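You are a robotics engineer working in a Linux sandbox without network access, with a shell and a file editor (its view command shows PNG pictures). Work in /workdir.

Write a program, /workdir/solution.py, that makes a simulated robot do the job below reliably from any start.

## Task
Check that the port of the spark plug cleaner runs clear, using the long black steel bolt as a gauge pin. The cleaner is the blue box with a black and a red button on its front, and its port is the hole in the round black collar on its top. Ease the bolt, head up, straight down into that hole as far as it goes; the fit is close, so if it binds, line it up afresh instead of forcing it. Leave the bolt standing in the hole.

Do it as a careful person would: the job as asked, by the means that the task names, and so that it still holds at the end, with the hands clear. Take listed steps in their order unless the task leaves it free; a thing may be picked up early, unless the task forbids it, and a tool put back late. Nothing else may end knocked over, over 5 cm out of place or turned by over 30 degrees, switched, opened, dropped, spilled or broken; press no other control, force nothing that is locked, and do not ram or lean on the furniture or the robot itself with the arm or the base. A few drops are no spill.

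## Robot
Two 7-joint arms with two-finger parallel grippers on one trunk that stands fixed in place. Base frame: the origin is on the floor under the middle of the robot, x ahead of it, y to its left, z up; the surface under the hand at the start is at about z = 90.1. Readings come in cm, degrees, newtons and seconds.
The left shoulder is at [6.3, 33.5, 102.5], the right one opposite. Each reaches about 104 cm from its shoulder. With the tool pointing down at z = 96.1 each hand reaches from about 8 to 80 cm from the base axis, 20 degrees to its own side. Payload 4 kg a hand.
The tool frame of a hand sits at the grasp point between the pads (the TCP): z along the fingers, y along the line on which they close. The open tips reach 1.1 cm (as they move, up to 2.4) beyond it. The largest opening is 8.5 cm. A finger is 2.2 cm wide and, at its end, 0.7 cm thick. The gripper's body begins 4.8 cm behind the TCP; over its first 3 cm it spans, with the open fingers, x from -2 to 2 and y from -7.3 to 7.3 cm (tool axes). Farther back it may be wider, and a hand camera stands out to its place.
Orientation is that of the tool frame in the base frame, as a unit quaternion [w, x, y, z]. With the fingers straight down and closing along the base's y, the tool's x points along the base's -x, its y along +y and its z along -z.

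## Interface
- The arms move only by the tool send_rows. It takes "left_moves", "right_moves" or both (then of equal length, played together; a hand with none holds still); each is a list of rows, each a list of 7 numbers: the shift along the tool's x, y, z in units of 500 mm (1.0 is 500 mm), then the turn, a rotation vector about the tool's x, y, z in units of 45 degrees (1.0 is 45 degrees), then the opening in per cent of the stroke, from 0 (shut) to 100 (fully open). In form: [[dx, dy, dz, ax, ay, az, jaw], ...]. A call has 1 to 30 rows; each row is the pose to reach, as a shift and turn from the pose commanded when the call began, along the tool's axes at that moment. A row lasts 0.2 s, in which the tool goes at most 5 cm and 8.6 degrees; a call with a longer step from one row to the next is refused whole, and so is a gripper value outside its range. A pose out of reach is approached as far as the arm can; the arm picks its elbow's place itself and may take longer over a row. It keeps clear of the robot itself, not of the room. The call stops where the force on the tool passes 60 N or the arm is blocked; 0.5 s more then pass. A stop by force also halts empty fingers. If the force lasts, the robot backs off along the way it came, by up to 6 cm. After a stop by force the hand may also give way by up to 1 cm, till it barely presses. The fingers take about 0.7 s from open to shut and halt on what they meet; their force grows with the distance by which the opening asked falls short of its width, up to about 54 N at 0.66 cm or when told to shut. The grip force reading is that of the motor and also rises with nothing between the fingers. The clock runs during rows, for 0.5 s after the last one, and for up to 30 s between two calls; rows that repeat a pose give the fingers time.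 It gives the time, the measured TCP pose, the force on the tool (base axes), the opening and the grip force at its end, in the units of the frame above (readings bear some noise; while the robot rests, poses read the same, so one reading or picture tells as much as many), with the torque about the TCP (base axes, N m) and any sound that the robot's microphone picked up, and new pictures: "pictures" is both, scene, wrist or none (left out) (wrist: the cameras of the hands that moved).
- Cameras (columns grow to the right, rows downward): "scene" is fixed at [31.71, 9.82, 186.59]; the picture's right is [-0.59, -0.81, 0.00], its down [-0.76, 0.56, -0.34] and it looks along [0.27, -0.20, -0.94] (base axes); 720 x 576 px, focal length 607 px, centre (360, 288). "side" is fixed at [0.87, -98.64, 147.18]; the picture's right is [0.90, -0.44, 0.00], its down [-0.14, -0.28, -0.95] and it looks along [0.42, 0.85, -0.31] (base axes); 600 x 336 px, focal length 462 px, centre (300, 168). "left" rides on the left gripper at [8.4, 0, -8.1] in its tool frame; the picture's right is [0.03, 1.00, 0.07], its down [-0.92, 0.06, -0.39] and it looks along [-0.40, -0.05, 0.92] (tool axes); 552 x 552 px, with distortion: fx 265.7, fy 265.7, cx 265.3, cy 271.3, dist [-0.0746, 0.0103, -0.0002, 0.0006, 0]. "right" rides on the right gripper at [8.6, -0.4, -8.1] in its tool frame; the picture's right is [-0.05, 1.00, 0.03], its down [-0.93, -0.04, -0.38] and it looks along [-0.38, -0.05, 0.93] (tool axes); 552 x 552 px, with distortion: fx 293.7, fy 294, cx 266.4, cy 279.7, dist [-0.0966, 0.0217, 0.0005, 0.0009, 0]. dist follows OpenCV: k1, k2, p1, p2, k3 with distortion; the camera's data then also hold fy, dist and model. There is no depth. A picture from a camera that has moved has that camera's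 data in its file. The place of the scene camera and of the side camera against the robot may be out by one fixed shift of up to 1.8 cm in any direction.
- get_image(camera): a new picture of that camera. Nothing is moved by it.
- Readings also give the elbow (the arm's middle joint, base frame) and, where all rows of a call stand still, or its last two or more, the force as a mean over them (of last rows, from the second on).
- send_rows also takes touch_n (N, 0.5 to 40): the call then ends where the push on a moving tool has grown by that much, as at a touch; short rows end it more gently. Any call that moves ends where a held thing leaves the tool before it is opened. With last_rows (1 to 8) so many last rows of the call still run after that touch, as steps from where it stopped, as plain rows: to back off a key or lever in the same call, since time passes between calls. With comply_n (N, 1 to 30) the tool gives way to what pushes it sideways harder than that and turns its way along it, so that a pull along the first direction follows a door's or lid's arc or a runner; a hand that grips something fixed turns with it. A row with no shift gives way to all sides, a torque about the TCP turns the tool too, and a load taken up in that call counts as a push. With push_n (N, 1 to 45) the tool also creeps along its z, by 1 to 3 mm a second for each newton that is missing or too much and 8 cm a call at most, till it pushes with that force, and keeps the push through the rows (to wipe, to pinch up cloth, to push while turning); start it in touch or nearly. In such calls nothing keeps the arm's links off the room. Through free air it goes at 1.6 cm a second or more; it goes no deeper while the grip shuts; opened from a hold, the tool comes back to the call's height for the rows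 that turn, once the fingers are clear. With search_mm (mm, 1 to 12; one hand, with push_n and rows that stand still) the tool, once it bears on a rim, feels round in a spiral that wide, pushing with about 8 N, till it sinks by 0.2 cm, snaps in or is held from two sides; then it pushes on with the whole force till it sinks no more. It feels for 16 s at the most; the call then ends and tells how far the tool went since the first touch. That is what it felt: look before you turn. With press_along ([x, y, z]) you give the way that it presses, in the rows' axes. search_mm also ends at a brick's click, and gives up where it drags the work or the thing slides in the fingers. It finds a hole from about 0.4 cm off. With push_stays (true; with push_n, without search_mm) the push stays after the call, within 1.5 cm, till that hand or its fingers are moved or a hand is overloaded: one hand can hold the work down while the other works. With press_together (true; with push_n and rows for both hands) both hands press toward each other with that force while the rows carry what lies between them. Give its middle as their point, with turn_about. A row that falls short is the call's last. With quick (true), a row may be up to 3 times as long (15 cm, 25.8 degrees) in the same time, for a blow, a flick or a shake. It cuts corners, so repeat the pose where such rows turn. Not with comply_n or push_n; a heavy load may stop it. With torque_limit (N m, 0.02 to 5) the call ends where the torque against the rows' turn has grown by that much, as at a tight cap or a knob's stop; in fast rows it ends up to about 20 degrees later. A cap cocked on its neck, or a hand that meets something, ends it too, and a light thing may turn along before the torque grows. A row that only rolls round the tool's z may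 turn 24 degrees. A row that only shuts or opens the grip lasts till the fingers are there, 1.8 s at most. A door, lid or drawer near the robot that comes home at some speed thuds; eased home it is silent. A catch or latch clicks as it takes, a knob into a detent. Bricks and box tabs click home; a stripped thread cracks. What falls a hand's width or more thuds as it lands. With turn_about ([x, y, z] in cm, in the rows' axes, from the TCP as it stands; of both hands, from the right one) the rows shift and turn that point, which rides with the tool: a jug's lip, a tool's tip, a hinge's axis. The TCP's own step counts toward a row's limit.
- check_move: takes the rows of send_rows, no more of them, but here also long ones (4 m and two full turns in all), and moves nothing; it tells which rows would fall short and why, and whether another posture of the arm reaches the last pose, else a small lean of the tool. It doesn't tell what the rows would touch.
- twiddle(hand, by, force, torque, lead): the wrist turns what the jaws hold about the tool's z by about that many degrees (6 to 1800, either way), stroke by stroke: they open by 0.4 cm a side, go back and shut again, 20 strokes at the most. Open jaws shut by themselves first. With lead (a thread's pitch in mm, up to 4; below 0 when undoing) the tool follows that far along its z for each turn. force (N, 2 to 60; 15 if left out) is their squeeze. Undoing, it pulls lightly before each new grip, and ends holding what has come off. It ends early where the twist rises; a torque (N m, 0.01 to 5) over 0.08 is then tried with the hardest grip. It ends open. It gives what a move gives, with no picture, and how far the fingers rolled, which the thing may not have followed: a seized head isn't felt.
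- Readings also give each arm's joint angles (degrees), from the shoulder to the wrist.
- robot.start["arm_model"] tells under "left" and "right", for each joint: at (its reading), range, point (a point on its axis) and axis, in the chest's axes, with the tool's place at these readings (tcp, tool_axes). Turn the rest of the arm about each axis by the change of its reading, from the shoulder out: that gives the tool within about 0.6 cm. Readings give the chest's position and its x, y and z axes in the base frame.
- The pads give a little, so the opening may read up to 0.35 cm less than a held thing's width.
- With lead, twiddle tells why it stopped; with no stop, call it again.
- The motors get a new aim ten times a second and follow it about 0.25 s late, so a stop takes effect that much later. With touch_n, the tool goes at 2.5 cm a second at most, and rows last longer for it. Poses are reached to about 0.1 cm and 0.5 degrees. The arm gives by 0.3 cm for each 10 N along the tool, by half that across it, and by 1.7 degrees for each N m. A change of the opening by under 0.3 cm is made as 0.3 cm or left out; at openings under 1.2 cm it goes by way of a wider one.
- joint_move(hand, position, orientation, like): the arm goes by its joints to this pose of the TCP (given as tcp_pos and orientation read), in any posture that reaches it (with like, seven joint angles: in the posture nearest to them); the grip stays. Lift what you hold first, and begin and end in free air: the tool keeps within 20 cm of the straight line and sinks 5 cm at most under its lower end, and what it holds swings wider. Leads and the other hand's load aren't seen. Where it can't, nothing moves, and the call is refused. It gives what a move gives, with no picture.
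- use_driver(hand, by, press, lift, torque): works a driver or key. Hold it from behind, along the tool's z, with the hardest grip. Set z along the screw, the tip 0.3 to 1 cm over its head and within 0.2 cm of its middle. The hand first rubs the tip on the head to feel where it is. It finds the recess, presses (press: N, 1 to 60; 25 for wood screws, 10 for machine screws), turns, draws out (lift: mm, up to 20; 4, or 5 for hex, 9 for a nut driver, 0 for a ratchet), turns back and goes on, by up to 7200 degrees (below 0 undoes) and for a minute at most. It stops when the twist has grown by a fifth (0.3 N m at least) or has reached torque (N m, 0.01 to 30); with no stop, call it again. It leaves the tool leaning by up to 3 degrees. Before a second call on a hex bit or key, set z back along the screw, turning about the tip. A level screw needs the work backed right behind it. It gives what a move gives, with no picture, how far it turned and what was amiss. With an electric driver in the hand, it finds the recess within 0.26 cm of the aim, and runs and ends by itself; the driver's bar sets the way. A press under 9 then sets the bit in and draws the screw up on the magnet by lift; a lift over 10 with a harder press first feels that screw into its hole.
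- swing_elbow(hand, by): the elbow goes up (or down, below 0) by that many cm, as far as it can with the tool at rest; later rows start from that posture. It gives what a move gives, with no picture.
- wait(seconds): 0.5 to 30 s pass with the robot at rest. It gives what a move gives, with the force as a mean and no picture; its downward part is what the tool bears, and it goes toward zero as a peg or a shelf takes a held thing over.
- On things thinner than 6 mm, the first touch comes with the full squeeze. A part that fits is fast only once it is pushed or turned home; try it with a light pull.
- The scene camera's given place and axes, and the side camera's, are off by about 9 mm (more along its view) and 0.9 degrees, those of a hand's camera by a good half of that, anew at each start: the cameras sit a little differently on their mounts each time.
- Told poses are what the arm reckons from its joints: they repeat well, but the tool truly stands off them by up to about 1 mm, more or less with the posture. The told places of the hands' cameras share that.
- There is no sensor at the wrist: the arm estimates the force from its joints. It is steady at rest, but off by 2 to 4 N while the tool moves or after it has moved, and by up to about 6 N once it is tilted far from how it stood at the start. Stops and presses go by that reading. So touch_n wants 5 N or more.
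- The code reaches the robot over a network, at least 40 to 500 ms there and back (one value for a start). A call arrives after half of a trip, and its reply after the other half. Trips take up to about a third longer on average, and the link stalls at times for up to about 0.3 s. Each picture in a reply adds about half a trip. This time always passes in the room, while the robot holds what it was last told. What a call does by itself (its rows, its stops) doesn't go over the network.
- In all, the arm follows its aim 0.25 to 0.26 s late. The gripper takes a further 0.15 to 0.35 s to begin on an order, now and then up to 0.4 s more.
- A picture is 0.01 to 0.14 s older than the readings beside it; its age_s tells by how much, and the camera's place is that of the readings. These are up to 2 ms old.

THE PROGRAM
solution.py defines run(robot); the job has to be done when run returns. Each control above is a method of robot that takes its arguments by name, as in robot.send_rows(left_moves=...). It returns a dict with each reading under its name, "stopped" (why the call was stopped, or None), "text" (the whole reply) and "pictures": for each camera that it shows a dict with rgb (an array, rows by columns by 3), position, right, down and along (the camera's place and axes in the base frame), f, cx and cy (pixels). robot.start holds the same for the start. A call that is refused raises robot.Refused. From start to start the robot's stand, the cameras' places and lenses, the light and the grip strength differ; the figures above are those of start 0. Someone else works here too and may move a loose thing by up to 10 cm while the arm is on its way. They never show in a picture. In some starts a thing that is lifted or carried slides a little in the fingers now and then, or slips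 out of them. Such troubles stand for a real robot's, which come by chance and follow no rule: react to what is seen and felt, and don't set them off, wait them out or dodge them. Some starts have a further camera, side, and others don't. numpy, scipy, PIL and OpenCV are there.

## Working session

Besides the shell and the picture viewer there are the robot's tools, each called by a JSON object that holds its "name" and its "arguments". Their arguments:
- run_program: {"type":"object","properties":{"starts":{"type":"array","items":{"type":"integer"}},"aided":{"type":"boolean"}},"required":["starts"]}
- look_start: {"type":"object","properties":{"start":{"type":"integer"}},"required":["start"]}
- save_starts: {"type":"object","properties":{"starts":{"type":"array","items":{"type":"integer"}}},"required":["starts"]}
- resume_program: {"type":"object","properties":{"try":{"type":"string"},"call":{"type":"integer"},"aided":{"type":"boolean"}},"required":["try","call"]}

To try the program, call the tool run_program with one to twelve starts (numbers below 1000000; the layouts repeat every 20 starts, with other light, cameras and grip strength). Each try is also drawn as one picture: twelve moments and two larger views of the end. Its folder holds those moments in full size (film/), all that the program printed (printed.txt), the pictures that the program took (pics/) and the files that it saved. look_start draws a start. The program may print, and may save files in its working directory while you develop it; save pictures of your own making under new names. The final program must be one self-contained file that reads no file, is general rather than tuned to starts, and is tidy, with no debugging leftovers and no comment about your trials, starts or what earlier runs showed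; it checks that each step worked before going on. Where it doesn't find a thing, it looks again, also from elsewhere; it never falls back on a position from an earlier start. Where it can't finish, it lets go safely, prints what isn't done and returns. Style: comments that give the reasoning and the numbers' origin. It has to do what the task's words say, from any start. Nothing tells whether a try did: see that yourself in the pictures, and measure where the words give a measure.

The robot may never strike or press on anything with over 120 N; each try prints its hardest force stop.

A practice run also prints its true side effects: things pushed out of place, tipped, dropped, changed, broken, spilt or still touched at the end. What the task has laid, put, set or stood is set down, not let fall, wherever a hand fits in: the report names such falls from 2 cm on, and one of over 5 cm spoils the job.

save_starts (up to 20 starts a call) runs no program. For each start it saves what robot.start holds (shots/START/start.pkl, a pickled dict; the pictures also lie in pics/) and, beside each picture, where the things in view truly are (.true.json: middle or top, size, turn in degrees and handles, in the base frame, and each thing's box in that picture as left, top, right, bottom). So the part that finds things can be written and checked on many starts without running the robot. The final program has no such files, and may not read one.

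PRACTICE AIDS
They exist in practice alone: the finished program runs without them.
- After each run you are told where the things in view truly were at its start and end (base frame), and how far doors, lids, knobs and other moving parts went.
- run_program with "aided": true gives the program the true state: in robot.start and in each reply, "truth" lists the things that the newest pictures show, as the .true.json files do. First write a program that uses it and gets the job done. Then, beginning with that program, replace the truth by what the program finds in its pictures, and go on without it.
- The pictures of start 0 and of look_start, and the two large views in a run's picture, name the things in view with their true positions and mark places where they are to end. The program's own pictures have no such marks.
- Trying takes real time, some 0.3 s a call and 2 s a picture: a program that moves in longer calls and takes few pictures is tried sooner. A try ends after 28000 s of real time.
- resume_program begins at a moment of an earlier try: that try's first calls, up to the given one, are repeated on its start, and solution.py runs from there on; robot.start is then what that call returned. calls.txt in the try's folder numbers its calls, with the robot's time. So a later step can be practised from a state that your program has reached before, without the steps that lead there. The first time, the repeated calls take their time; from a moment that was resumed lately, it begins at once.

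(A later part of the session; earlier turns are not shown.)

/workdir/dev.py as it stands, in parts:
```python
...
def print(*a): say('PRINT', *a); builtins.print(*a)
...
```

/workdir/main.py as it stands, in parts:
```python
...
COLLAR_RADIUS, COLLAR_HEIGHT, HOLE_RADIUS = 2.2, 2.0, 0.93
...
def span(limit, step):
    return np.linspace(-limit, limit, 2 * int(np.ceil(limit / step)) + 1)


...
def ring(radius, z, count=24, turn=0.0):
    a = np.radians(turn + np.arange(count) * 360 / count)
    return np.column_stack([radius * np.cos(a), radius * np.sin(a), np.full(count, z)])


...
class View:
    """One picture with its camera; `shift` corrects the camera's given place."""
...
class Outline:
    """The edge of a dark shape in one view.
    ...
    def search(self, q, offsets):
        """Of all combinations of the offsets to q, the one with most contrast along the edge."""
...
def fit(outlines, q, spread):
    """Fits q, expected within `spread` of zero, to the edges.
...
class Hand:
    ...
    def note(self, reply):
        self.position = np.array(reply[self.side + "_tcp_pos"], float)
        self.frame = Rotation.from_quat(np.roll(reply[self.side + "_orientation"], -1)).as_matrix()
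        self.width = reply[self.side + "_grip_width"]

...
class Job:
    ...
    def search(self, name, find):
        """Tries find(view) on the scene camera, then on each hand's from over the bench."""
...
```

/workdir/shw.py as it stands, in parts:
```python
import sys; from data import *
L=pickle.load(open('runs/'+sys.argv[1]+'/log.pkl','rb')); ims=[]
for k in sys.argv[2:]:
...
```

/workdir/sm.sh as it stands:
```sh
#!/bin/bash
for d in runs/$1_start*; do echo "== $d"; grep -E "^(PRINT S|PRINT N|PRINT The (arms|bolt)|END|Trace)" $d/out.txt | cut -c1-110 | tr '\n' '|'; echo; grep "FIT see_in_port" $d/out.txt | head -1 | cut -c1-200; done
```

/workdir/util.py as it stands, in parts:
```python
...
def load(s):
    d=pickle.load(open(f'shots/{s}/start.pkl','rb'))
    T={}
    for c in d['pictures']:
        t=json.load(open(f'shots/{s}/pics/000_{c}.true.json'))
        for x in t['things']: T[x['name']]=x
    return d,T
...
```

{"name": "run_program", "arguments": {"starts": [115,201,202,206,207,208,210,211,214,216], "aided": true}}

```text
start 115: the program ran to its end; ended at 141 s after 90 calls; force stops 0; side effects: none; picture: runs/014_start115/film.png
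truly, at the start (base frame, cm): long M14 bolt middle [50.8, -3.1, 91.4], turned -85.0 degrees; plug port top [87.5, 1.9, 99.5], turned -85.0 degrees; 68 mm wheel bearing middle [59.2, 22.5, 91.5], turned -68.0 degrees; tail lamp bulb middle [68.2, -9.6, 92.9], turned -139.0 degrees; 68 mm wheel bearing middle [57.3, 39.1, 91.5], turned -33.0 degrees; shop sponge middle [32.3, 50.6, 92.2]
truly, at the end (base frame, cm): long M14 bolt middle [87.6, 1.8, 104.4], turned -108.0 degrees; plug port top [87.5, 1.9, 99.5], turned -85.0 degrees; 68 mm wheel bearing middle [57.3, 39.1, 91.5], turned -33.0 degrees; sanding block middle [51.9, 52.3, 92.0], turned 27.0 degrees; shop sponge middle [32.3, 50.6, 92.2]; 68 mm wheel bearing middle [59.2, 22.5, 91.5], turned -68.0 degrees; 68 mm wheel bearing middle [67.8, 43.0, 91.5], turned -69.0 degrees; tool battery middle [68.5, -49.4, 93.7], turned -107.0 degrees; heater dial middle [71.1, 48.7, 94.8], turned to 0.0 degrees (shut 0.0, open 120.0); bearing packer feed lever middle [79.2, 22.1, 122.5], turned to -0.0 degrees (shut 0.0, open 70.0); radiator cap middle [71.3, -38.4, 91.2], turned -37.0 degrees; bearing packer quill middle [82.3, 28.5, 107.8], slid to -0.0 (shut 0.0, open 7.5); tool battery middle [70.4, -62.3, 93.7], turned -101.0 degrees; wire brush middle [49.2, 78.0, 92.5], turned -75.0 degrees
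truly, parts that move: heater dial turns from 0 (shut) to 120 (open) degrees: 0 at the start, 0 to 0 on the way, 0 at the end; bearing packer feed lever turns from 0 (shut) to 70 (open) degrees: -0 at the start, -0 to -0 on the way, -0 at the end; bearing packer quill slides from 0 (shut) to 75 (open) mm: -0 at the start, -0 to -0 on the way, -0 at the end; blast button slides from 0 (shut) to 4 (open) mm: -0 at the start, -0 to -0 on the way, -0 at the end; spark button slides from 0 (shut) to 4 (open) mm: -0 at the start, -0 to -0 on the way, -0 at the end; plug shield turns from 0 (shut) to 100 (open) degrees: 100 at the start, 100 to 100 on the way, 100 at the end
The bolt stopped short of the port's floor; lining it up afresh.
The bolt stopped short of the port's floor; lining it up afresh.
The bolt stopped short of the port's floor; lining it up afresh.
The bolt stopped short of the port's floor; lining it up afresh.
The port runs clear: the bolt stands in it, head up, as deep as it goes.

start 201: the program ran to its end; ended at 132 s after 68 calls; force stops 0; side effects: none; picture: runs/014_start201/film.png
truly, at the start (base frame, cm): long M14 bolt middle [46.5, -3.2, 91.9], turned -88.0 degrees; plug port top [83.4, -0.2, 100.0], turned -88.0 degrees; 68 mm wheel bearing middle [53.6, 30.9, 92.0], turned -115.0 degrees; tail lamp bulb middle [62.4, -9.6, 93.4], turned -145.0 degrees; bearing packer feed lever middle [76.2, 20.4, 123.0], turned to -0.0 degrees (shut 0.0, open 70.0); 68 mm wheel bearing middle [62.8, 28.4, 92.0], turned -24.0 degrees; spark plug middle [67.2, 14.7, 91.9], turned -81.0 degrees; spark plug middle [67.3, 10.7, 91.9], turned -89.0 degrees
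truly, at the end (base frame, cm): long M14 bolt middle [83.3, -0.2, 104.9], turned -89.0 degrees; plug port top [83.4, -0.2, 100.0], turned -88.0 degrees; sanding block middle [51.0, 51.6, 92.5], turned -66.0 degrees; 68 mm wheel bearing middle [53.6, 30.9, 92.0], turned -115.0 degrees; 68 mm wheel bearing middle [59.2, 39.7, 92.0], turned -100.0 degrees; tool battery middle [60.8, -47.7, 94.2], turned -127.0 degrees; shop sponge middle [31.0, 51.4, 92.7]; radiator cap middle [63.2, -34.1, 91.7], turned -122.0 degrees; 68 mm wheel bearing middle [62.8, 28.4, 92.0], turned -24.0 degrees; heater dial middle [69.6, 47.4, 95.3], turned to 0.0 degrees (shut 0.0, open 120.0); vent button middle [71.0, -52.3, 96.9], slid to -0.0 (shut 0.0, open 0.4); bearing packer feed lever middle [76.2, 20.4, 123.0], turned to -0.0 degrees (shut 0.0, open 70.0); tool battery middle [62.0, -63.2, 94.2], turned -104.0 degrees; cap tester pump middle [78.9, -55.3, 109.1], turned to -0.0 degrees (shut 0.0, open 32.0); bearing packer quill middle [79.6, 26.7, 108.3], slid to -0.0 (shut 0.0, open 7.5); tail lamp bulb middle [70.1, -21.9, 93.4], turned -113.0 degrees
truly, parts that move: bearing packer feed lever turns from 0 (shut) to 70 (open) degrees: -0 at the start, -0 to -0 on the way, -0 at the end; heater dial turns from 0 (shut) to 120 (open) degrees: 0 at the start, 0 to 0 on the way, 0 at the end; bearing packer quill slides from 0 (shut) to 75 (open) mm: -0 at the start, -0 to -0 on the way, -0 at the end; vent button slides from 0 (shut) to 4 (open) mm: -0 at the start, -0 to -0 on the way, -0 at the end; cap tester pump turns from 0 (shut) to 32 (open) degrees: -0 at the start, -0 to -0 on the way, -0 at the end; blast button slides from 0 (shut) to 4 (open) mm: -0 at the start,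 -0 to -0 on the way, -0 at the end; spark button slides from 0 (shut) to 4 (open) mm: -0 at the start, -0 to -0 on the way, -0 at the end; plug shield turns from 0 (shut) to 100 (open) degrees: 96 at the start, 96 to 96 on the way, 96 at the end
The port runs clear: the bolt stands in it, head up, as deep as it goes.

start 202: the program ran to its end; ended at 322 s after 177 calls; force stops 0; side effects: none; picture: runs/014_start202/film.png
truly, at the start (base frame, cm): long M14 bolt middle [47.6, 0.4, 89.9], turned -84.0 degrees; plug port top [84.2, 6.1, 98.0], turned -84.0 degrees; tail lamp bulb middle [62.9, -5.3, 91.5], turned -90.0 degrees; 68 mm wheel bearing middle [57.1, 22.0, 90.1], turned 1.0 degrees; tail lamp bulb middle [67.6, -10.5, 91.5], turned -122.0 degrees; 68 mm wheel bearing middle [58.6, 35.1, 90.1], turned -34.0 degrees; bearing packer feed lever middle [75.6, 26.1, 121.1], turned to -0.0 degrees (shut 0.0, open 70.0); tail lamp bulb middle [72.6, -7.9, 91.5], turned -83.0 degrees; spark plug middle [67.7, 8.9, 89.9], turned -74.0 degrees
truly, at the end (base frame, cm): long M14 bolt middle [84.2, 6.2, 103.0], turned 165.0 degrees; plug port top [84.2, 6.1, 98.0], turned -84.0 degrees; 68 mm wheel bearing middle [58.6, 35.1, 90.1], turned -34.0 degrees; sanding block middle [46.4, 56.5, 90.5], turned -58.0 degrees; bearing packer feed lever middle [75.6, 26.1, 121.1], turned to -0.0 degrees (shut 0.0, open 70.0); 68 mm wheel bearing middle [58.3, 51.8, 90.1], turned -96.0 degrees; shop sponge middle [28.2, 53.7, 90.8]; tool battery middle [66.5, -45.1, 92.2], turned -79.0 degrees; tool battery middle [60.5, -56.2, 92.2], turned -85.0 degrees; radiator cap middle [64.6, -33.2, 89.7], turned -106.0 degrees; 68 mm wheel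 bearing middle [57.1, 22.0, 90.1], turned 1.0 degrees; heater dial middle [67.0, 52.6, 93.3], turned to 0.0 degrees (shut 0.0, open 120.0); bearing packer quill middle [78.5, 32.6, 106.3], slid to -0.0 (shut 0.0, open 7.5); spark plug middle [67.1, 19.8, 89.9], turned -77.0 degrees
truly, parts that move: bearing packer feed lever turns from 0 (shut) to 70 (open) degrees: -0 at the start, -0 to -0 on the way, -0 at the end; heater dial turns from 0 (shut) to 120 (open) degrees: 0 at the start, 0 to 0 on the way, 0 at the end; bearing packer quill slides from 0 (shut) to 75 (open) mm: -0 at the start, -0 to -0 on the way, -0 at the end; blast button slides from 0 (shut) to 4 (open) mm: -0 at the start, -0 to -0 on the way, -0 at the end; spark button slides from 0 (shut) to 4 (open) mm: -0 at the start, -0 to -0 on the way, -0 at the end; plug shield turns from 0 (shut) to 100 (open) degrees: 97.5 at the start, 97.5 to 97.5 on the way, 97.5 at the end; bulb test button slides from 0 (shut) to 4 (open) mm: -0 at the start, -0 to -0 on the way, -0 at the end; vent button slides from 0 (shut) to 4 (open) mm: -0 at the start, -0 to -0 on the way, -0 at the end
Setback: stopped in row 1 (right hand): the held thing left the tool; the commanded pose is now the measured one.
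Setback: stopped in row 8 (left hand): the held thing left the tool; the commanded pose is now the measured one.
Setback: stopped in row 13 (right hand): the held thing left the tool; the commanded pose is now the measured one.
Setback: stopped in row 8 (left hand): the held thing left the tool; the commanded pose is now the measured one.
Setback: stopped in row 5 (right hand): the held thing left the tool; the commanded pose is now the measured one.
Setback: stopped in row 1 (right hand): the held thing left the tool; the commanded pose is now the measured one.
The port runs clear: the bolt stands in it, head up, as deep as it goes.

start 206: the program ran to its end; ended at 120 s after 60 calls; force stops 0; side effects: none; picture: runs/014_start206/film.png
truly, at the start (base frame, cm): long M14 bolt middle [50.7, -3.2, 90.8], turned -91.0 degrees; plug port top [87.7, -2.0, 98.9], turned -91.0 degrees; 68 mm wheel bearing middle [59.7, 22.4, 90.9], turned -33.0 degrees; 68 mm wheel bearing middle [62.2, 32.3, 90.9], turned -97.0 degrees
truly, at the end (base frame, cm): 
truly, parts that move: heater dial turns from 0 (shut) to 120 (open) degrees: 0 at the start, 0 to 0 on the way, 0 at the end; bearing packer feed lever turns from 0 (shut) to 70 (open) degrees: -0 at the start, -0 to -0 on the way, -0 at the end; vent button slides from 0 (shut) to 4 (open) mm: -0 at the start, -0 to -0 on the way, -0 at the end; blast button slides from 0 (shut) to 4 (open) mm: -0 at the start, -0 to -0 on the way, -0 at the end; spark button slides from 0 (shut) to 4 (open) mm: -0 at the start, -0 to -0 on the way, -0 at the end; bearing packer quill slides from 0 (shut) to 75 (open) mm: -0 at the start, -0 to -0 on the way, -0 at the end; plug shield turns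 from 0 (shut) to 100 (open) degrees: 95.8 at the start, 95.8 to 95.8 on the way, 95.8 at the end; bulb test button slides from 0 (shut) to 4 (open) mm: -0 at the start, -0 to -0 on the way, -0 at the end
The port runs clear: the bolt stands in it, head up, as deep as it goes.

start 207: the program ran to its end; ended at 205 s after 108 calls; force stops 0; side effects: none; picture: runs/014_start207/film.png
truly, at the start (base frame, cm): long M14 bolt middle [47.3, -2.0, 90.0], turned -89.0 degrees; plug port top [84.3, 0.4, 98.1], turned -89.0 degrees; tail lamp bulb middle [62.9, -16.1, 91.5], turned -44.0 degrees; tail lamp bulb middle [66.7, -4.3, 91.5], turned -140.0 degrees; tail lamp bulb middle [68.9, -15.1, 91.5], turned -65.0 degrees; 68 mm wheel bearing middle [63.0, 22.7, 90.1], turned -91.0 degrees; bearing packer feed lever middle [77.5, 21.1, 121.2], turned to -0.0 degrees (shut 0.0, open 70.0); radiator cap middle [65.4, -31.1, 89.8], turned -91.0 degrees
truly, at the end (base frame, cm): 
truly, parts that move: bearing packer feed lever turns from 0 (shut) to 70 (open) degrees: -0 at the start, -0 to -0 on the way, -0 at the end; heater dial turns from 0 (shut) to 120 (open) degrees: 0 at the start, 0 to 0 on the way, 0 at the end; bearing packer quill slides from 0 (shut) to 75 (open) mm: -0 at the start, -0 to -0 on the way, -0 at the end; cap tester pump turns from 0 (shut) to 32 (open) degrees: -0 at the start, -0 to -0 on the way, -0 at the end; blast button slides from 0 (shut) to 4 (open) mm: -0 at the start, -0 to -0 on the way, -0 at the end; spark button slides from 0 (shut) to 4 (open) mm: -0 at the start, -0 to -0 on the way, -0 at the end; plug shield turns from 0 (shut) to 100 (open) degrees: 91.3 at the start, 91.3 to 91.3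 on the way, 91.3 at the end; bulb test button slides from 0 (shut) to 4 (open) mm: -0 at the start, -0 to -0 on the way, -0 at the end
Setback: stopped in row 1 (right hand): the held thing left the tool; the commanded pose is now the measured one.
Setback: stopped in row 1 (left hand): the held thing left the tool; the commanded pose is now the measured one.
The port runs clear: the bolt stands in it, head up, as deep as it goes.

start 208: the program ran to its end; ended at 128 s after 60 calls; force stops 0; side effects: none; picture: runs/014_start208/film.png
truly, at the start (base frame, cm): long M14 bolt middle [49.7, 2.7, 90.7], turned -85.0 degrees; plug port top [86.3, 7.9, 98.8], turned -85.0 degrees; 68 mm wheel bearing middle [63.6, 31.3, 90.9], turned -28.0 degrees; 68 mm wheel bearing middle [56.5, 42.4, 90.9], turned -56.0 degrees; tail lamp bulb middle [66.0, -6.1, 92.3], turned -93.0 degrees; spark plug middle [69.1, 22.2, 90.7], turned -111.0 degrees; spark plug middle [69.6, 17.8, 90.7], turned -86.0 degrees
truly, at the end (base frame, cm): 
truly, parts that move: bearing packer feed lever turns from 0 (shut) to 70 (open) degrees: -0 at the start, -0 to -0 on the way, -0 at the end; heater dial turns from 0 (shut) to 120 (open) degrees: 0 at the start, 0 to 0 on the way, 0 at the end; bearing packer quill slides from 0 (shut) to 75 (open) mm: -0 at the start, -0 to -0 on the way, -0 at the end; spark button slides from 0 (shut) to 4 (open) mm: -0 at the start, -0 to -0 on the way, -0 at the end; bulb test button slides from 0 (shut) to 4 (open) mm: -0 at the start, -0 to -0 on the way, -0 at the end; blast button slides from 0 (shut) to 4 (open) mm: -0 at the start, -0 to -0 on the way, -0 at the end; vent button slides from 0 (shut) to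 4 (open) mm: -0 at the start, -0 to -0 on the way, -0 at the end; plug shield turns from 0 (shut) to 100 (open) degrees: 90.4 at the start, 90.4 to 90.4 on the way, 90.4 at the end
The port runs clear: the bolt stands in it, head up, as deep as it goes.

start 210: the program ran to its end; ended at 116 s after 62 calls; force stops 0; side effects: none; picture: runs/014_start210/film.png
truly, at the start (base frame, cm): long M14 bolt middle [49.4, -0.5, 91.8], turned -85.0 degrees; plug port top [86.1, 4.6, 99.9], turned -85.0 degrees; 68 mm wheel bearing middle [63.1, 24.9, 91.9], turned -21.0 degrees; spark plug middle [69.5, 14.6, 91.8], turned -86.0 degrees; radiator cap middle [63.9, -32.1, 91.6], turned -95.0 degrees; spark plug middle [69.8, 11.1, 91.8], turned -86.0 degrees; spark plug middle [69.7, 18.4, 91.8], turned -90.0 degrees; bearing packer feed lever middle [77.8, 24.7, 122.9], turned to -0.0 degrees (shut 0.0, open 70.0); spark plug middle [70.8, 7.2, 91.8], turned -62.0 degrees
truly, at the end (base frame, cm): long M14 bolt middle [86.1, 4.6, 104.8], turned -86.0 degrees; plug port top [86.1, 4.6, 99.9], turned -85.0 degrees; 68 mm wheel bearing middle [54.7, 44.2, 91.9], turned -117.0 degrees; shop sponge middle [30.9, 53.2, 92.6]; radiator cap middle [63.9, -32.1, 91.6], turned -95.0 degrees; 68 mm wheel bearing middle [66.6, 35.3, 91.9], turned -55.0 degrees; tool battery middle [69.0, -46.0, 94.1], turned -88.0 degrees; sanding block middle [56.3, 61.3, 92.4], turned 25.0 degrees; bearing packer feed lever middle [77.8, 24.7, 122.9], turned to -0.0 degrees (shut 0.0, open 70.0); 68 mm wheel bearing middle [63.1, 24.9, 91.9], turned -21.0 degrees; heater dial middle [69.7, 51.4, 95.2], turned to 0.0 degrees (shut 0.0, open 120.0); tool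 battery middle [64.3, -58.1, 94.1], turned -84.0 degrees; bearing packer quill middle [80.9, 31.2, 108.2], slid to -0.0 (shut 0.0, open 7.5); spark plug middle [69.7, 18.4, 91.8], turned -90.0 degrees
truly, parts that move: bearing packer feed lever turns from 0 (shut) to 70 (open) degrees: -0 at the start, -0 to -0 on the way, -0 at the end; heater dial turns from 0 (shut) to 120 (open) degrees: 0 at the start, 0 to 0 on the way, 0 at the end; bearing packer quill slides from 0 (shut) to 75 (open) mm: -0 at the start, -0 to -0 on the way, -0 at the end; spark button slides from 0 (shut) to 4 (open) mm: -0 at the start, -0 to -0 on the way, -0 at the end; blast button slides from 0 (shut) to 4 (open) mm: -0 at the start, -0 to -0 on the way, -0 at the end; bulb test button slides from 0 (shut) to 4 (open) mm: -0 at the start, -0 to -0 on the way, -0 at the end; vent button slides from 0 (shut) to 4 (open) mm: -0 at the start, -0 to -0 on the way, -0 at the end; plug shield turns from 0 (shut) to 100 (open) degrees: 100 at the start, 100 to 100 on the way, 100 at the end
The port runs clear: the bolt stands in it, head up, as deep as it goes.

start 211: the program ran to its end; ended at 132 s after 76 calls; force stops 0; side effects: none; picture: runs/014_start211/film.png
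truly, at the start (base frame, cm): long M14 bolt middle [45.0, -5.9, 91.7], turned -97.0 degrees; plug port top [82.0, -8.2, 99.8], turned -97.0 degrees; tail lamp bulb middle [59.1, -11.8, 93.2], turned -90.0 degrees; tail lamp bulb middle [60.9, -25.4, 93.2], turned -108.0 degrees; radiator cap middle [53.5, -36.5, 91.5], turned -57.0 degrees; bearing packer feed lever middle [77.9, 13.2, 122.8], turned to -0.0 degrees (shut 0.0, open 70.0); 68 mm wheel bearing middle [64.9, 15.9, 91.8], turned -93.0 degrees; 68 mm wheel bearing middle [59.3, 26.5, 91.8], turned -33.0 degrees; spark plug middle [65.9, -2.0, 91.7], turned -85.0 degrees; spark plug middle [67.7, 4.9, 91.7], turned -98.0 degrees; spark plug middle [67.3, 1.4, 91.7], turned -98.0 degrees; spark plug middle [68.3, 8.8, 91.7], turned -92.0 degrees; blast button middle [71.7, -2.5, 96.3], slid to -0.0 (shut 0.0, open 0.4)
truly, at the end (base frame, cm): long M14 bolt middle [82.1, -8.3, 104.7], turned -96.0 degrees; plug port top [82.0, -8.2, 99.8], turned -97.0 degrees; shop sponge middle [37.5, 50.4, 92.5]; radiator cap middle [53.5, -36.5, 91.5], turned -57.0 degrees; tool battery middle [54.3, -54.5, 94.0], turned -84.0 degrees; sanding block middle [61.0, 48.7, 92.3], turned 20.0 degrees; vent button middle [63.3, -56.6, 96.7], slid to -0.0 (shut 0.0, open 0.4); tail lamp bulb middle [60.9, -25.4, 93.2], turned -108.0 degrees; 68 mm wheel bearing middle [59.3, 26.5, 91.8], turned -33.0 degrees; 68 mm wheel bearing middle [64.6, 40.0, 91.8], turned -138.0 degrees; cap tester pump middle [71.4, -59.1, 108.9], turned to -0.0 degrees (shut 0.0, open 32.0); bulb test button middle [73.1, -33.5, 95.1], slid to -0.0 (shut 0.0, open 0.4); tool battery middle [52.1, -68.0, 94.0], turned -100.0 degrees; heater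 dial middle [75.2, 40.9, 95.1], turned to 0.0 degrees (shut 0.0, open 120.0); tail lamp bulb middle [70.6, -25.5, 93.2], turned -125.0 degrees; radiator cap tester middle [73.0, -53.3, 97.0], turned -101.0 degrees
truly, parts that move: bearing packer feed lever turns from 0 (shut) to 70 (open) degrees: -0 at the start, -0 to -0 on the way, -0 at the end; blast button slides from 0 (shut) to 4 (open) mm: -0 at the start, -0 to -0 on the way, -0 at the end; heater dial turns from 0 (shut) to 120 (open) degrees: 0 at the start, 0 to 0 on the way, 0 at the end; vent button slides from 0 (shut) to 4 (open) mm: -0 at the start, -0 to -0 on the way, -0 at the end; cap tester pump turns from 0 (shut) to 32 (open) degrees: -0 at the start, -0 to -0 on the way, -0 at the end; bulb test button slides from 0 (shut) to 4 (open) mm: -0 at the start, -0 to -0 on the way, -0 at the end; spark button slides from 0 (shut) to 4 (open) mm: -0 at the start, -0 to -0 on the way, -0 at the end; bearing packer quill slides from 0 (shut) to 75 (open) mm: -0 at the start, -0 to -0 on the way, -0 at the end
Setback: the bolt isn't where it was seen.
The port runs clear: the bolt stands in it, head up, as deep as it goes.

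start 214: the program ran to its end; ended at 133 s after 67 calls; force stops 0; side effects: none; picture: runs/014_start214/film.png
truly, at the start (base frame, cm): long M14 bolt middle [48.9, -10.5, 91.7], turned -94.0 degrees; plug port top [85.9, -11.3, 99.8], turned -94.0 degrees; 68 mm wheel bearing middle [59.7, 15.6, 91.8], turned -86.0 degrees; tail lamp bulb middle [65.0, -23.2, 93.2], turned -117.0 degrees; spark plug middle [70.8, 5.2, 91.7], turned -84.0 degrees; spark plug middle [70.8, 1.4, 91.7], turned -88.0 degrees; spark plug middle [71.1, -2.4, 91.7], turned -99.0 degrees; bearing packer feed lever middle [80.9, 10.0, 122.9], turned to -0.0 degrees (shut 0.0, open 70.0); spark plug middle [70.4, -6.3, 91.7], turned -115.0 degrees; tail lamp bulb middle [68.4, -12.7, 93.2], turned -119.0 degrees; 68 mm wheel bearing middle [67.6, 24.6, 91.8], turned -67.0 degrees
truly, at the end (base frame, cm): long M14 bolt middle [85.8, -11.2, 104.7], turned -94.0 degrees; plug port top [85.9, -11.3, 99.8], turned -94.0 degrees; shop sponge middle [39.1, 45.4, 92.5]; sanding block middle [58.0, 47.2, 92.3], turned 11.0 degrees; radiator cap middle [61.6, -39.4, 91.5], turned -51.0 degrees; 68 mm wheel bearing middle [62.9, 33.6, 91.8], turned -75.0 degrees; tool battery middle [59.6, -57.3, 94.0], turned -99.0 degrees; tail lamp bulb middle [65.0, -23.2, 93.2], turned -117.0 degrees; 68 mm wheel bearing middle [67.6, 24.6, 91.8], turned -67.0 degrees; 68 mm wheel bearing middle [59.7, 15.6, 91.8], turned -86.0 degrees; wire brush middle [60.0, 69.9, 92.8], turned -84.0 degrees; heater dial middle [77.1, 37.6, 95.1], turned to 0.0 degrees (shut 0.0, open 120.0); tail lamp bulb middle [71.4, -23.6, 93.2], turned -72.0 degrees; shop rag middle [41.2, 70.2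, 90.9], its own corners [[30.1, 81.7, 90.9], [29.5, 59.9, 91.0], [51.5, 59.1, 90.9], [52.1, 80.9, 90.9]], 100% lying open; bulb test button middle [78.0, -36.9, 95.1], slid to -0.0 (shut 0.0, open 0.4); tool battery middle [53.9, -71.6, 94.0], turned -99.0 degrees
truly, parts that move: bearing packer feed lever turns from 0 (shut) to 70 (open) degrees: -0 at the start, -0 to -0 on the way, -0 at the end; heater dial turns from 0 (shut) to 120 (open) degrees: 0 at the start, 0 to 0 on the way, 0 at the end; bulb test button slides from 0 (shut) to 4 (open) mm: -0 at the start, -0 to -0 on the way, -0 at the end; blast button slides from 0 (shut) to 4 (open) mm: -0 at the start, -0 to -0 on the way, -0 at the end; bearing packer quill slides from 0 (shut) to 75 (open) mm: -0 at the start, -0 to -0 on the way, -0 at the end; spark button slides from 0 (shut) to 4 (open) mm: -0 at the start, -0 to -0 on the way, -0 at the end; plug shield turns from 0 (shut) to 100 (open) degrees: 94 at the start, 94 to 94 on the way, 94 at the end
The port runs clear: the bolt stands in it, head up, as deep as it goes.

start 216: the program ran to its end; ended at 235 s after 130 calls; force stops 0; side effects: none; picture: runs/014_start216/film.png
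truly, at the start (base frame, cm): long M14 bolt middle [44.7, -4.1, 90.9], turned -96.0 degrees; plug port top [81.6, -6.1, 99.0], turned -96.0 degrees; tail lamp bulb middle [60.3, -14.3, 92.4], turned -131.0 degrees; 68 mm wheel bearing middle [60.7, 17.0, 91.0], turned -18.0 degrees; tail lamp bulb middle [63.3, -19.6, 92.4], turned -91.0 degrees; radiator cap middle [51.7, -38.4, 90.7], turned -145.0 degrees; 68 mm wheel bearing middle [63.8, 26.7, 91.0], turned -109.0 degrees; spark plug middle [67.2, 6.9, 90.9], turned -97.0 degrees; spark plug middle [66.8, 3.4, 90.9], turned -97.0 degrees; bearing packer feed lever middle [77.3, 15.3, 122.0], turned to -0.0 degrees (shut 0.0, open 70.0); spark plug middle [68.7, 10.7, 90.9], turned -84.0 degrees; tail lamp bulb middle [68.8, -12.9, 92.4], turned -65.0 degrees; spark plug middle [67.1, -1.3, 90.9], turned -90.0 degrees; spark button middle [70.5, -6.9, 95.5], slid to -0.0 (shut 0.0, open 0.4); spark lead's boot middle [74.5, -12.2, 99.8], turned -6.0 degrees; blast button middle [71.2, -0.4, 95.5], slid to -0.0 (shut 0.0, open 0.4)
truly, at the end (base frame, cm): long M14 bolt middle [81.6, -6.0, 103.9], turned -100.0 degrees; plug port top [81.6, -6.1, 99.0], turned -96.0 degrees; tool battery middle [50.9, -51.0, 93.2], turned -146.0 degrees; radiator cap middle [51.7, -38.4, 90.7], turned -145.0 degrees; shop sponge middle [36.5, 52.0, 91.7]; cap tester pump middle [71.3, -54.3, 108.1], turned to -0.0 degrees (shut 0.0, open 32.0); vent button middle [62.9, -53.2, 95.9], slid to -0.0 (shut 0.0, open 0.4); 68 mm wheel bearing middle [65.6, 41.6, 91.0], turned -88.0 degrees; sanding block middle [63.1, 54.9, 91.5], turned -69.0 degrees; 68 mm wheel bearing middle [63.8, 26.7, 91.0], turned -109.0 degrees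; radiator cap tester middle [71.9, -48.4, 96.2], turned -91.0 degrees; tail lamp bulb middle [63.3, -19.6, 92.4], turned -91.0 degrees; bulb test button middle [73.0, -31.5, 94.3], slid to -0.0 (shut 0.0, open 0.4); heater dial middle [74.3, 43.0, 94.3], turned to 0.0 degrees (shut 0.0, open 120.0); 68 mm wheel bearing middle [60.7, 17.0, 91.0], turned -18.0 degrees; tail lamp bulb middle [60.3, -14.3, 92.4], turned -131.0 degrees
truly, parts that move: bearing packer feed lever turns from 0 (shut) to 70 (open) degrees: -0 at the start, -0 to -0 on the way, -0 at the end; spark button slides from 0 (shut) to 4 (open) mm: -0 at the start, -0 to -0 on the way, -0 at the end; blast button slides from 0 (shut) to 4 (open) mm: -0 at the start, -0 to -0 on the way, -0 at the end; heater dial turns from 0 (shut) to 120 (open) degrees: 0 at the start, 0 to 0 on the way, 0 at the end; bearing packer quill slides from 0 (shut) to 75 (open) mm: -0 at the start, -0 to -0 on the way, -0 at the end; cap tester pump turns from 0 (shut) to 32 (open) degrees: -0 at the start, -0 to -0 on the way, -0 at the end; vent button slides from 0 (shut) to 4 (open) mm: -0 at the start, -0 to -0 on the way, -0 at the end; bulb test button slides from 0 (shut) to 4 (open) mm: -0 at the start, -0 to -0 on the way, -0 at the end
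Setback: stopped in row 9 (right hand): the held thing left the tool; the commanded pose is now the measured one.
Setback: stopped in row 4 (left hand): the held thing left the tool; the commanded pose is now the measured one.
Setback: stopped in row 9 (left hand): the held thing left the tool; the commanded pose is now the measured one.
The port runs clear: the bolt stands in it, head up, as deep as it goes.
```

```bash
cd /workdir && ./sm.sh 014
```

```text
== runs/014_start115
PRINT The bolt stopped short of the port's floor; lining it up afresh.|PRINT The bolt stopped short of the port's floor; lining it up afresh.|PRINT The bolt stopped short of the port's floor; lining it up afresh.|PRINT The bolt stopped short of the port's floor; lining it up afresh.|END long M14 bolt [87.6, 1.8, 104.4] 180|END plug port [87.5, 1.9, 99.5] None|
FIT see_in_port 19 [0.99] mid [ 87.82   1.79 104.48] ang [ 5.  -1.1] tool [-1.93  0.02  0.79] err [ 0.22 -0.01  0.08] tilt 180
== runs/014_start201
END long M14 bolt [83.3, -0.2, 104.9] 180|END plug port [83.4, -0.2, 100.0] None|
FIT see_in_port 14 [0.99] mid [ 83.17  -0.16 105.01] ang [0.9 0.9] tool [-2.25 -0.    0.47] err [-0.13  0.04  0.11] tilt 180
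== runs/014_start202
PRINT Setback: stopped in row 1 (right hand): the held thing left the tool; the commanded pose is now the meas|PRINT Setback: stopped in row 8 (left hand): the held thing left the tool; the commanded pose is now the measu|PRINT Setback: stopped in row 13 (right hand): the held thing left the tool; the commanded pose is now the mea|PRINT Setback: stopped in row 8 (left hand): the held thing left the tool; the commanded pose is now the measu|PRINT Setback: stopped in row 5 (right hand): the held thing left the tool; the commanded pose is now the meas|PRINT Setback: stopped in row 1 (right hand): the held thing left the tool; the commanded pose is now the meas|END long M14 bolt [84.2, 6.2, 103.0] 180|END plug port [84.2, 6.1, 98.0] None|
FIT see_in_port 36 [0.97] mid [ 84.18   6.29 102.92] ang [ 7.3 -0.1] tool [-2.16  0.04  0.58] err [-0.02  0.09 -0.08] tilt 180
== runs/014_start206

FIT see_in_port 11 [1.0] mid [ 87.62  -2.02 103.97] ang [-1.3  0.7] tool [-2.1   0.02  0.34]
== runs/014_start207
PRINT Setback: stopped in row 1 (right hand): the held thing left the tool; the commanded pose is now the meas|PRINT Setback: stopped in row 1 (left hand): the held thing left the tool; the commanded pose is now the measu|
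FIT see_in_port 23 [1.0] mid [ 84.32   0.27 103.01] ang [-0.3 -0.4] tool [-2.33  0.02  0.68]
== runs/014_start208

FIT see_in_port 11 [0.99] mid [ 86.41   7.82 103.84] ang [ 4.5 -1. ] tool [-1.8   0.06  0.66]
== runs/014_start210
END long M14 bolt [86.1, 4.6, 104.8] 180|END plug port [86.1, 4.6, 99.9] None|
FIT see_in_port 11 [1.0] mid [ 86.07   4.59 104.91] ang [4.2 0.7] tool [-2.17 -0.03  0.45] err [-0.03 -0.01  0.11] tilt 180
== runs/014_start211
PRINT Setback: the bolt isn't where it was seen.|END long M14 bolt [82.1, -8.3, 104.7] 180|END plug port [82.0, -8.2, 99.8] None|
FIT see_in_port 15 [1.0] mid [ 81.97  -8.16 104.68] ang [-6.2  1.1] tool [-2.23 -0.02  0.35] err [-0.13  0.14 -0.02] tilt 180
== runs/014_start214
END long M14 bolt [85.8, -11.2, 104.7] 180|END plug port [85.9, -11.3, 99.8] None|
FIT see_in_port 14 [1.0] mid [ 85.73 -11.17 104.9 ] ang [-3.8  0.6] tool [-2.24 -0.11  0.49] err [-0.07  0.03  0.2 ] tilt 180
== runs/014_start216
PRINT Setback: stopped in row 9 (right hand): the held thing left the tool; the commanded pose is now the meas|PRINT Setback: stopped in row 4 (left hand): the held thing left the tool; the commanded pose is now the measu|PRINT Setback: stopped in row 9 (left hand): the held thing left the tool; the commanded pose is now the measu|END long M14 bolt [81.6, -6.0, 103.9] 180|END plug port [81.6, -6.1, 99.0] None|
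FIT see_in_port 27 [0.97] mid [ 81.52  -6.01 104.11] ang [-5.6  1. ] tool [-2.11  0.    0.47] err [-0.08 -0.01  0.21] tilt 180
```

```bash
cd /workdir && cat > sj.sh <<'EOF'
#!/bin/bash
sed -E 's/\[ *(-?[0-9]+ +){6}-?[0-9]+\]//; s/\. / /g; s/  */ /g; s/\[ /[/g; s/ \]/]/g; s/stopped in row//; s/\((left|right) hand\)//; s/the force on the tool changed.*/touch/; s/the held thing left.*/LEFT/; s/stand_and_regrip/stand/' "$@"
EOF
chmod +x sj.sh; ./sj.sh runs/014_start115/out.txt | grep -E "FIT (survey|ease)|ease_in.*touch"; echo; ./sj.sh runs/014_start202/out.txt | grep -B3 "^ go.*LEFT" | sed 's/ F \[[^]]*\]//'; echo;  ./sj.sh runs/014_start211/out.txt | grep -E "FIT (search|pick|close)"
```

```text
FIT survey_port 1 [1.0, 0.37, 0.44] [87.93 1.96 99.2] err [0.43 0.06 -0.3]
FIT survey_port 3 [0.99] [87.87 1.93 99.15] err [0.37 0.03 -0.35]
FIT ease_in 9 [0.93] mid [82.45 1.42 107.35] ang [5 -0.1] tool [-2.87 -0.04 0.53] err [0.05 0.02 0.15] tilt 180
 go ease_in r 86.6 [87.28 1.82 107.37] [4.7 0.1] w 1.24 21.7 F [-0.1, -1.2, -2.1]  25 : touch
FIT ease_in 10 [0.95] mid [87.69 1.84 104.56] ang [4.7 0.5] tool [-2.81 0.02 0.42] err [-0.01 -0.06 0.16] tilt 180
FIT ease_in 11 [0.93] mid [82.45 1.49 107.37] ang [4.9 -0] tool [-2.86 -0.03 0.56] err [0.15 -0.01 0.07] tilt 180
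 go ease_in r 93.7 [87.3 1.82 109.37] [4.9 0] w 1.24 21.9 F [-1.4, 1.9, -1.5]  9 : touch
FIT ease_in 12 [0.95] mid [87.92 1.89 106.52] ang [4.9 0.2] tool [-2.85 -0.01 0.63] err [0.02 -0.01 0.12] tilt 180
FIT ease_in 13 [0.95] mid [82.52 1.51 107.34] ang [5 -0.2] tool [-2.83 -0.01 0.67] err [0.12 0.01 0.14] tilt 180
 go ease_in r 102.0 [87.42 1.9 109.38] [5 0.] w 1.24 22.6 F [-0.9, -0.1, -1.1]  9 : touch
FIT ease_in 14 [0.95] mid [88.09 1.97 106.52] ang [5 0.1] tool [-2.86 -0.01 0.68] err [0.09 -0.03 0.12] tilt 180
FIT ease_in 15 [0.95] mid [82.57 1.42 107.27] ang [4.9 -0.2] tool [-2.84 0 0.69] err [0.07 -0.08 0.07] tilt 180
 go ease_in r 108.6 [87.13 2.07 109.38] [5.3 -0.2] w 1.24 22.0 F [0.8, 1.6, -0.5]  8 : touch
FIT ease_in 16 [0.96] mid [87.77 2.14 106.51] ang [5.3 -0.4] tool [-2.87 -0.01 0.63] err [0.07 0.04 0.11] tilt 180
FIT ease_in 17 [0.93] mid [82.53 1.53 107.43] ang [5 -0.3] tool [-2.85 -0.05 0.65] err [0.03 0.03 0.13] tilt 180
 go ease_in r 118.6 [87.06 1.75 107.36] [4.9 0.1] w 1.24 21.6 F [0.2, 1.8, 0.2]  24 : touch
FIT ease_in 18 [0.95] mid [87.74 1.82 104.48] ang [4.9 0.1] tool [-2.88 -0.01 0.68] err [0.14 0.02 0.08] tilt 180

 go close_in r 66.1 [55.51 4.92 91.35] [8.6 93.4] w 3.43 0.4  13 : touch
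 go close_in r 67.0 [55.54 4.87 91.55] [8.6 93.9] w 3.43 0.1 
 go pick_up r 69.0 [55.53 4.86 91.54] [8.6 93.9] w 1.39 25.2 
 go pick_up r 70.2 [55.49 4.84 94.06] [8.6 93.7] w 0.99 0.2  1 : LEFT
--
 go close_in l 118.6 [55.42 5.02 91.64] [1.9 94] w 3.37 0.0 
 go pick_up l 120.5 [55.41 5.01 91.64] [1.9 94] w 1.39 24.4 
 go pick_up l 121.4 [55.33 5.08 94.07] [1.9 94] w 1.39 25.1 
 go stand l 123.9 [44.28 -13.56 94.14] [-49.4 93.9] w 0.89 0.0  8 : LEFT
--
 go close_in r 144.8 [47 -8.44 91.57] [-34.3 93.9] w 3.4 0.0 
 go pick_up r 146.0 [47.01 -8.44 91.57] [-34.3 93.9] w 1.32 21.7 
 go pick_up r 146.9 [47.01 -8.46 94.08] [-34.3 93.8] w 1.32 21.5 
 go stand r 149.9 [40.21 15.03 94.04] [47.3 94.1] w 0.99 0.0  13 : LEFT
--
 go pick_up l 172.1 [41.12 11.63 91.63] [41.5 93.9] w 1.39 27.7 
 go pick_up l 173.0 [41.05 11.67 94.1] [41.6 94] w 1.39 27.8 
 go stand l 176.5 [43.75 -14.74 94.15] [-52.2 93.8] w 1.39 27.9 
 go stand l 178.7 [43.6 -14.65 98.12] [-52.3 44.9] w 0.99 0.0  8 : LEFT
--
 go close_in r 202.3 [44.32 -18.45 91.6] [-55.2 93.8] w 3.4 0.0 
 go pick_up r 204.2 [44.34 -18.45 91.59] [-55.2 93.9] w 1.39 24.7 
 go pick_up r 205.1 [44.33 -18.48 94.1] [-55.2 93.8] w 1.39 24.7 
 go stand r 206.8 [42.95 -8.22 94.08] [-23.6 94] w 0.99 0.1  5 : LEFT
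--
 go close_in r 228.6 [43.72 -13.39 91.38] [-55.1 93.8] w 3.4 0.1  13 : touch
 go close_in r 229.4 [43.72 -13.39 91.57] [-55.1 93.7] w 3.37 0.0 
 go pick_up r 230.9 [43.77 -13.39 91.57] [-55.4 94.3] w 1.39 26.6 
 go pick_up r 232.1 [43.75 -13.35 94.1] [-55.3 94.2] w 0.99 0.0  1 : LEFT

FIT search -1 [1.0, 0.27, 0.17] [83.6 -10.05 99.22]
FIT search -1 [0.76, 0.93, 0.4, 0.32] mid [45.57 -7.58 91.38] ang [-6.8 87.9]
FIT pick_up 4 [0.61, 1.0, 0.45, 0.43, 0.22, 0.22] mid [44.97 -5.77 91.57] ang [-6.2 87.9] tool [0.01 -1.81 13.65] err [-0.03 0.13 -0.13] tilt 92
FIT close_in 5 [0.8] mid [44.07 -5.96 92.08] ang [-6.4 87.9] tool [-2.25 0.3 8.12] err [1.57 0.04 0.38] tilt 92
FIT close_in 6 [0.07] mid [44.34 -6.91 91.79] ang [-4.8 87.7] tool [-0.81 0.92 4.11] err [9.14 -0.51 0.09] tilt 92
FIT pick_up 7 [0.41, 0.3, 0.58, 0.57, 0.31, 0.24] mid [35.4 -8.25 91.23] ang [24.5 87.8] tool [-9.5 -3.54 11.44] err [0.2 -1.85 -0.47] tilt 92
FIT pick_up 7 [0.28, 0.31, 0.33] mid [39.8 -5.66 95.48] ang [-0 0.2] tool [-3.5 -3.07 8.65] err [4.6 0.74 3.78] tilt 92
FIT search 7 [0.96, 0.81] mid [35.67 -7.86 92.29] ang [-7.3 88.1]
FIT pick_up 8 [0.68, 0.99, 0.39, 0.33, 0.5, 0.53] mid [35.1 -6.29 91.65] ang [-6.7 87.8] tool [0.11 -1.53 13.5] err [-0.1 0.11 -0.05] tilt 92
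FIT close_in 9 [0.99] mid [35.17 -6.36 91.61] ang [-6.8 87.9] tool [-1.18 0.01 8.66] err [-0.03 0.04 -0.09] tilt 92
FIT close_in 10 [0.98] mid [35.16 -6.35 91.61] ang [-6.7 87.7] tool [-1.21 0.01 3.8] err [-0.04 0.05 -0.09] tilt 92
```

```bash
cd /workdir && cat > t11.py <<'EOF'
import glob,pickle,re,numpy as np, main as M
from main import *
from multiprocessing import Pool
np.set_printoptions(suppress=True,precision=2,linewidth=200)
collar = np.vstack([ring(COLLAR_RADIUS - inset, z) for inset, z in ((0.12, 0), (0, 0.12), (0, COLLAR_HEIGHT - 0.12), (0.12, COLLAR_HEIGHT))]); hole = ring(HOLE_RADIUS, COLLAR_HEIGHT)
def fp(views,guess,s):
    def outlines(shape, channel): return [Outline(v, getattr(v, channel), lambda q: [guess + q[:3] + (1 + q[3]) * shape]) for v in views]
    c=outlines(collar,'blue'); q=c[0].search(np.zeros(4), [span(1.2, 0.15)] * 2 + [[0], [0]])
    return fit(c+outlines(hole,'grey'),q,np.array([2,2,.7,s]))[0]
def one(d):
    L=pickle.load(open(d+'/log.pkl','rb')); out=[]
    for side in ('left','right'):
        S=[l for l in L if l[0]=='survey_port' and l[1]==side][:3]
        if len(S)<3: continue
        T=[t for l in S for t in (l[4] or []) if t['name']=='plug port']
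        if not T: continue
        p=np.array(T[0]['top'])
        def V(l): return View(l[2],Rotation.from_quat(np.roll(l[3][side+'_orientation'],-1)).as_matrix()@l[5])
        vs=[V(l) for l in S[1:]]
        out.append((d[5:],side[0],[fp(vs,p,s) for s in (.03,.005,.001)]))
    return out
seen=set(); R=[]
for o in Pool(8).map(one,sorted(glob.glob('runs/00[7-9]*')+glob.glob('runs/014*'))):
    for d,s,q in o:
        if (d[4:],s) in seen: continue
        seen.add((d[4:],s)); R.append(q); print(d,s,q[0]*[1,1,1,100],q[1][:3],q[2][:3])
R=np.array(R)*[1,1,1,100]; print(R.mean(0)); print(R.std(0))
EOF
python3 t11.py; python3 - <<'EOF'
import json,glob
S=set()
for f in glob.glob('/workdir/shots/*/pics/*.true.json'):
    j=json.load(open(f)); j=j if isinstance(j,list) else j.get('things',j)
    for t in j:
        if t['name'] in('long M14 bolt','plug port','plug shield','tail lamp bulb'): S.add((t['name'],str(t.get('size'))))
print(sorted(S)[:20])
EOF
```

```text
008_start0 l [0.01 0.1  0.03 0.2 ] [0.01 0.1  0.04] [-0.    0.1   0.05]
008_start0 r [0.09 0.06 0.06 0.21] [0.09 0.06 0.07] [0.09 0.06 0.08]
008_start104 r [-0.13  0.11 -0.03 -0.25] [-0.12  0.11 -0.03] [-0.11  0.11 -0.05]
008_start113 r [ 0.15 -0.04  0.09  0.14] [ 0.15 -0.04  0.09] [ 0.14 -0.04  0.1 ]
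008_start32 l [0.05 0.16 0.06 0.01] [0.04 0.16 0.06] [0.05 0.16 0.06]
009_start103 r [ 0.05 -0.18  0.17 -1.17] [ 0.05 -0.18  0.15] [ 0.1  -0.17  0.08]
009_start115 l [ 0.12 -0.04 -0.29  0.49] [ 0.12 -0.04 -0.29] [ 0.1  -0.04 -0.26]
009_start115 r [ 0.14  0.05 -0.16  0.52] [ 0.14  0.05 -0.15] [ 0.12  0.05 -0.12]
009_start25 l [ 0.09  0.06 -0.09  0.59] [ 0.08  0.06 -0.08] [ 0.06  0.05 -0.05]
009_start29 r [-0.01 -0.07 -0.01 -0.26] [-0.01 -0.07 -0.01] [-0.   -0.07 -0.02]
014_start201 r [-0.01 -0.03  0.04  0.14] [-0.01 -0.03  0.04] [-0.01 -0.03  0.05]
014_start202 l [ 0.11 -0.01  0.06  0.38] [ 0.11 -0.01  0.07] [ 0.1  -0.02  0.08]
014_start202 r [ 0.    0.14  0.19 -0.66] [0.   0.14 0.19] [0.03 0.14 0.15]
014_start206 r [ 0.03  0.07 -0.02  0.29] [ 0.02  0.07 -0.01] [0.01 0.07 0.01]
014_start207 l [-0.09 -0.13  0.04 -0.24] [-0.09 -0.13  0.04] [-0.08 -0.13  0.03]
014_start207 r [-0.06 -0.04 -0.02  0.43] [-0.06 -0.04 -0.01] [-0.08 -0.04  0.02]
014_start208 l [-0.09  0.01  0.17 -0.52] [-0.08  0.01  0.16] [-0.06  0.01  0.13]
014_start210 l [ 0.04 -0.05 -0.01 -0.48] [ 0.05 -0.05 -0.02] [ 0.06 -0.05 -0.04]
014_start211 r [ 0.07  0.08 -0.11 -0.09] [ 0.07  0.08 -0.11] [ 0.07  0.08 -0.12]
014_start214 r [-0.04  0.14  0.15 -0.3 ] [-0.04  0.14  0.15] [-0.03  0.14  0.13]
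014_start216 l [0.14 0.14 0.08 0.18] [0.14 0.14 0.08] [0.14 0.14 0.09]
014_start216 r [ 0.07 -0.09  0.04 -0.13] [ 0.07 -0.09  0.04] [ 0.08 -0.09  0.04]
[[ 0.03  0.02  0.02 -0.02]
 [ 0.03  0.02  0.02 -0.02]
 [ 0.03  0.02  0.02 -0.  ]]
[[0.08 0.09 0.11 0.43]
 [0.08 0.09 0.11 0.36]
 [0.07 0.09 0.1  0.09]]
[('long M14 bolt', '[2.4, 2.1, 9.9]'), ('plug port', '[1.9, 1.9]'), ('tail lamp bulb', '[2.6, 2.6, 4.9]')]
```

```bash
cd /workdir && sed -e '/^seen=set/,$d' t11.py > t12.py && cat >> t12.py <<'EOF'
L=pickle.load(open('runs/014_start115/log.pkl','rb')); side='right'
S=[l for l in L if l[0]=='survey_port']; p=np.array([87.5,1.9,99.5])
def V(l): return View(l[2],Rotation.from_quat(np.roll(l[3][side+'_orientation'],-1)).as_matrix()@l[5])
vs=[V(l) for l in S[1:]]
print(S[0][5],[l[2].get('age_s') for l in S])
for g in ([0,0,0],[.43,.06,-.3],[.8,0,-.8],[-.5,0,.5]):
    for s in (.03,.003,.001):
        q=fp(vs,p+g,s); print(g,s,q[:3]+g,round(q[3]*100,2))
for v in vs: print('single',fp([v],p,.0003))
EOF
python3 t12.py; grep -E "calibrate_camera|survey_port" runs/014_start115/out.txt | ./sj.sh | cut -c1-120
```

```text
[ 0.55  0.36 -0.51] [0.126, 0.14, 0.122]
[0, 0, 0] 0.03 [ 0.37  0.03 -0.36] 1.98
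[0, 0, 0] 0.003 [ 0.33  0.03 -0.3 ] 1.27
[0, 0, 0] 0.001 [ 0.27  0.03 -0.22] 0.26
[0.43, 0.06, -0.3] 0.03 [ 0.37  0.03 -0.35] 2.01
[0.43, 0.06, -0.3] 0.003 [ 0.33  0.03 -0.3 ] 1.29
[0.43, 0.06, -0.3] 0.001 [ 0.28  0.03 -0.22] 0.26
[0.8, 0, -0.8] 0.03 [ 0.37  0.03 -0.35] 1.95
[0.8, 0, -0.8] 0.003 [ 0.33  0.03 -0.3 ] 1.28
[0.8, 0, -0.8] 0.001 [ 0.28  0.03 -0.22] 0.26
[-0.5, 0, 0.5] 0.03 [ 0.37  0.03 -0.36] 1.94
[-0.5, 0, 0.5] 0.003 [ 0.33  0.03 -0.3 ] 1.28
[-0.5, 0, 0.5] 0.001 [ 0.28  0.03 -0.22] 0.25
single [0.06 0.08 0.01 0.  ]
single [ 0.11 -0.06  0.06  0.  ]
 sw calibrate_camera r 22.6 [45.28 13.47 107.98] [50 39.9] w 8.52 
 go calibrate_camera r 23.4 [45.27 13.48 107.99] [50 40.] w 8.52 0.1 F [-0.1, -0.8, -3.1] 
FIT calibrate_camera 0 [0.98] [0.55 0.36 -0.51]
 sw survey_port r 28.6 [45.21 13.46 109.97] [50.4 0.1] w 8.52 
 go survey_port r 30.7 [69.36 1.86 110.12] [5 -0.1] w 8.52 0.1 F [-0.4, 1.4, -3.0] 
FIT survey_port 1 [1.0, 0.37, 0.44] [87.93 1.96 99.2] err [0.43 0.06 -0.3]
 go survey_port r 32.4 [81.67 4.84 110.23] [4.8 -0.1] w 8.52 0.0 F [-0.8, 0.1, -1.3] 
 go survey_port r 33.5 [82.17 -2.01 110.13] [5.2 -0.1] w 8.52 0.1 F [1.2, 0.7, -3.7] 
FIT survey_port 3 [0.99] [87.87 1.93 99.15] err [0.37 0.03 -0.35]
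```

```bash
cd /workdir && sed -e '/^seen=set/,$d' -e 's/\[fp(vs,p,s) for s in (.03,.005,.001)\]/[fp(vs,p,.03),np.mean([fp([v],p+[.3,0,-.3],.0003)+[.3,0,-.3,0] for v in vs],0)]/' t11.py > t12.py && cat >> t12.py <<'EOF'
R=np.array([q for o in Pool(8).map(one,sorted(glob.glob('runs/00[6-9]*')+glob.glob('runs/014*'))) for d,s,q in o])[:,:,:3]
R=np.concatenate([R,R.mean(1,keepdims=True)],1)
print(len(R)); print(R.mean(0)); print(R.std(0)); print(np.abs(R).max(0))
EOF
python3 t12.py; grep -h "FIT ease_in" runs/0{08,09,14}*/out.txt | grep -o "err \[[^]]*\]" | tr -d 'er[]' | python3 -c "
import sys,numpy as np; a=np.loadtxt(sys.stdin); print(len(a),a.mean(0).round(2),a.std(0).round(2))"
```

```text
25
[[0.05 0.03 0.01]
 [0.03 0.03 0.03]
 [0.04 0.03 0.02]]
[[0.1  0.09 0.13]
 [0.07 0.09 0.09]
 [0.08 0.09 0.09]]
[[0.37 0.18 0.36]
 [0.2  0.16 0.19]
 [0.23 0.17 0.24]]
44 [ 0.03 -0.01  0.08] [0.06 0.07 0.06]
```

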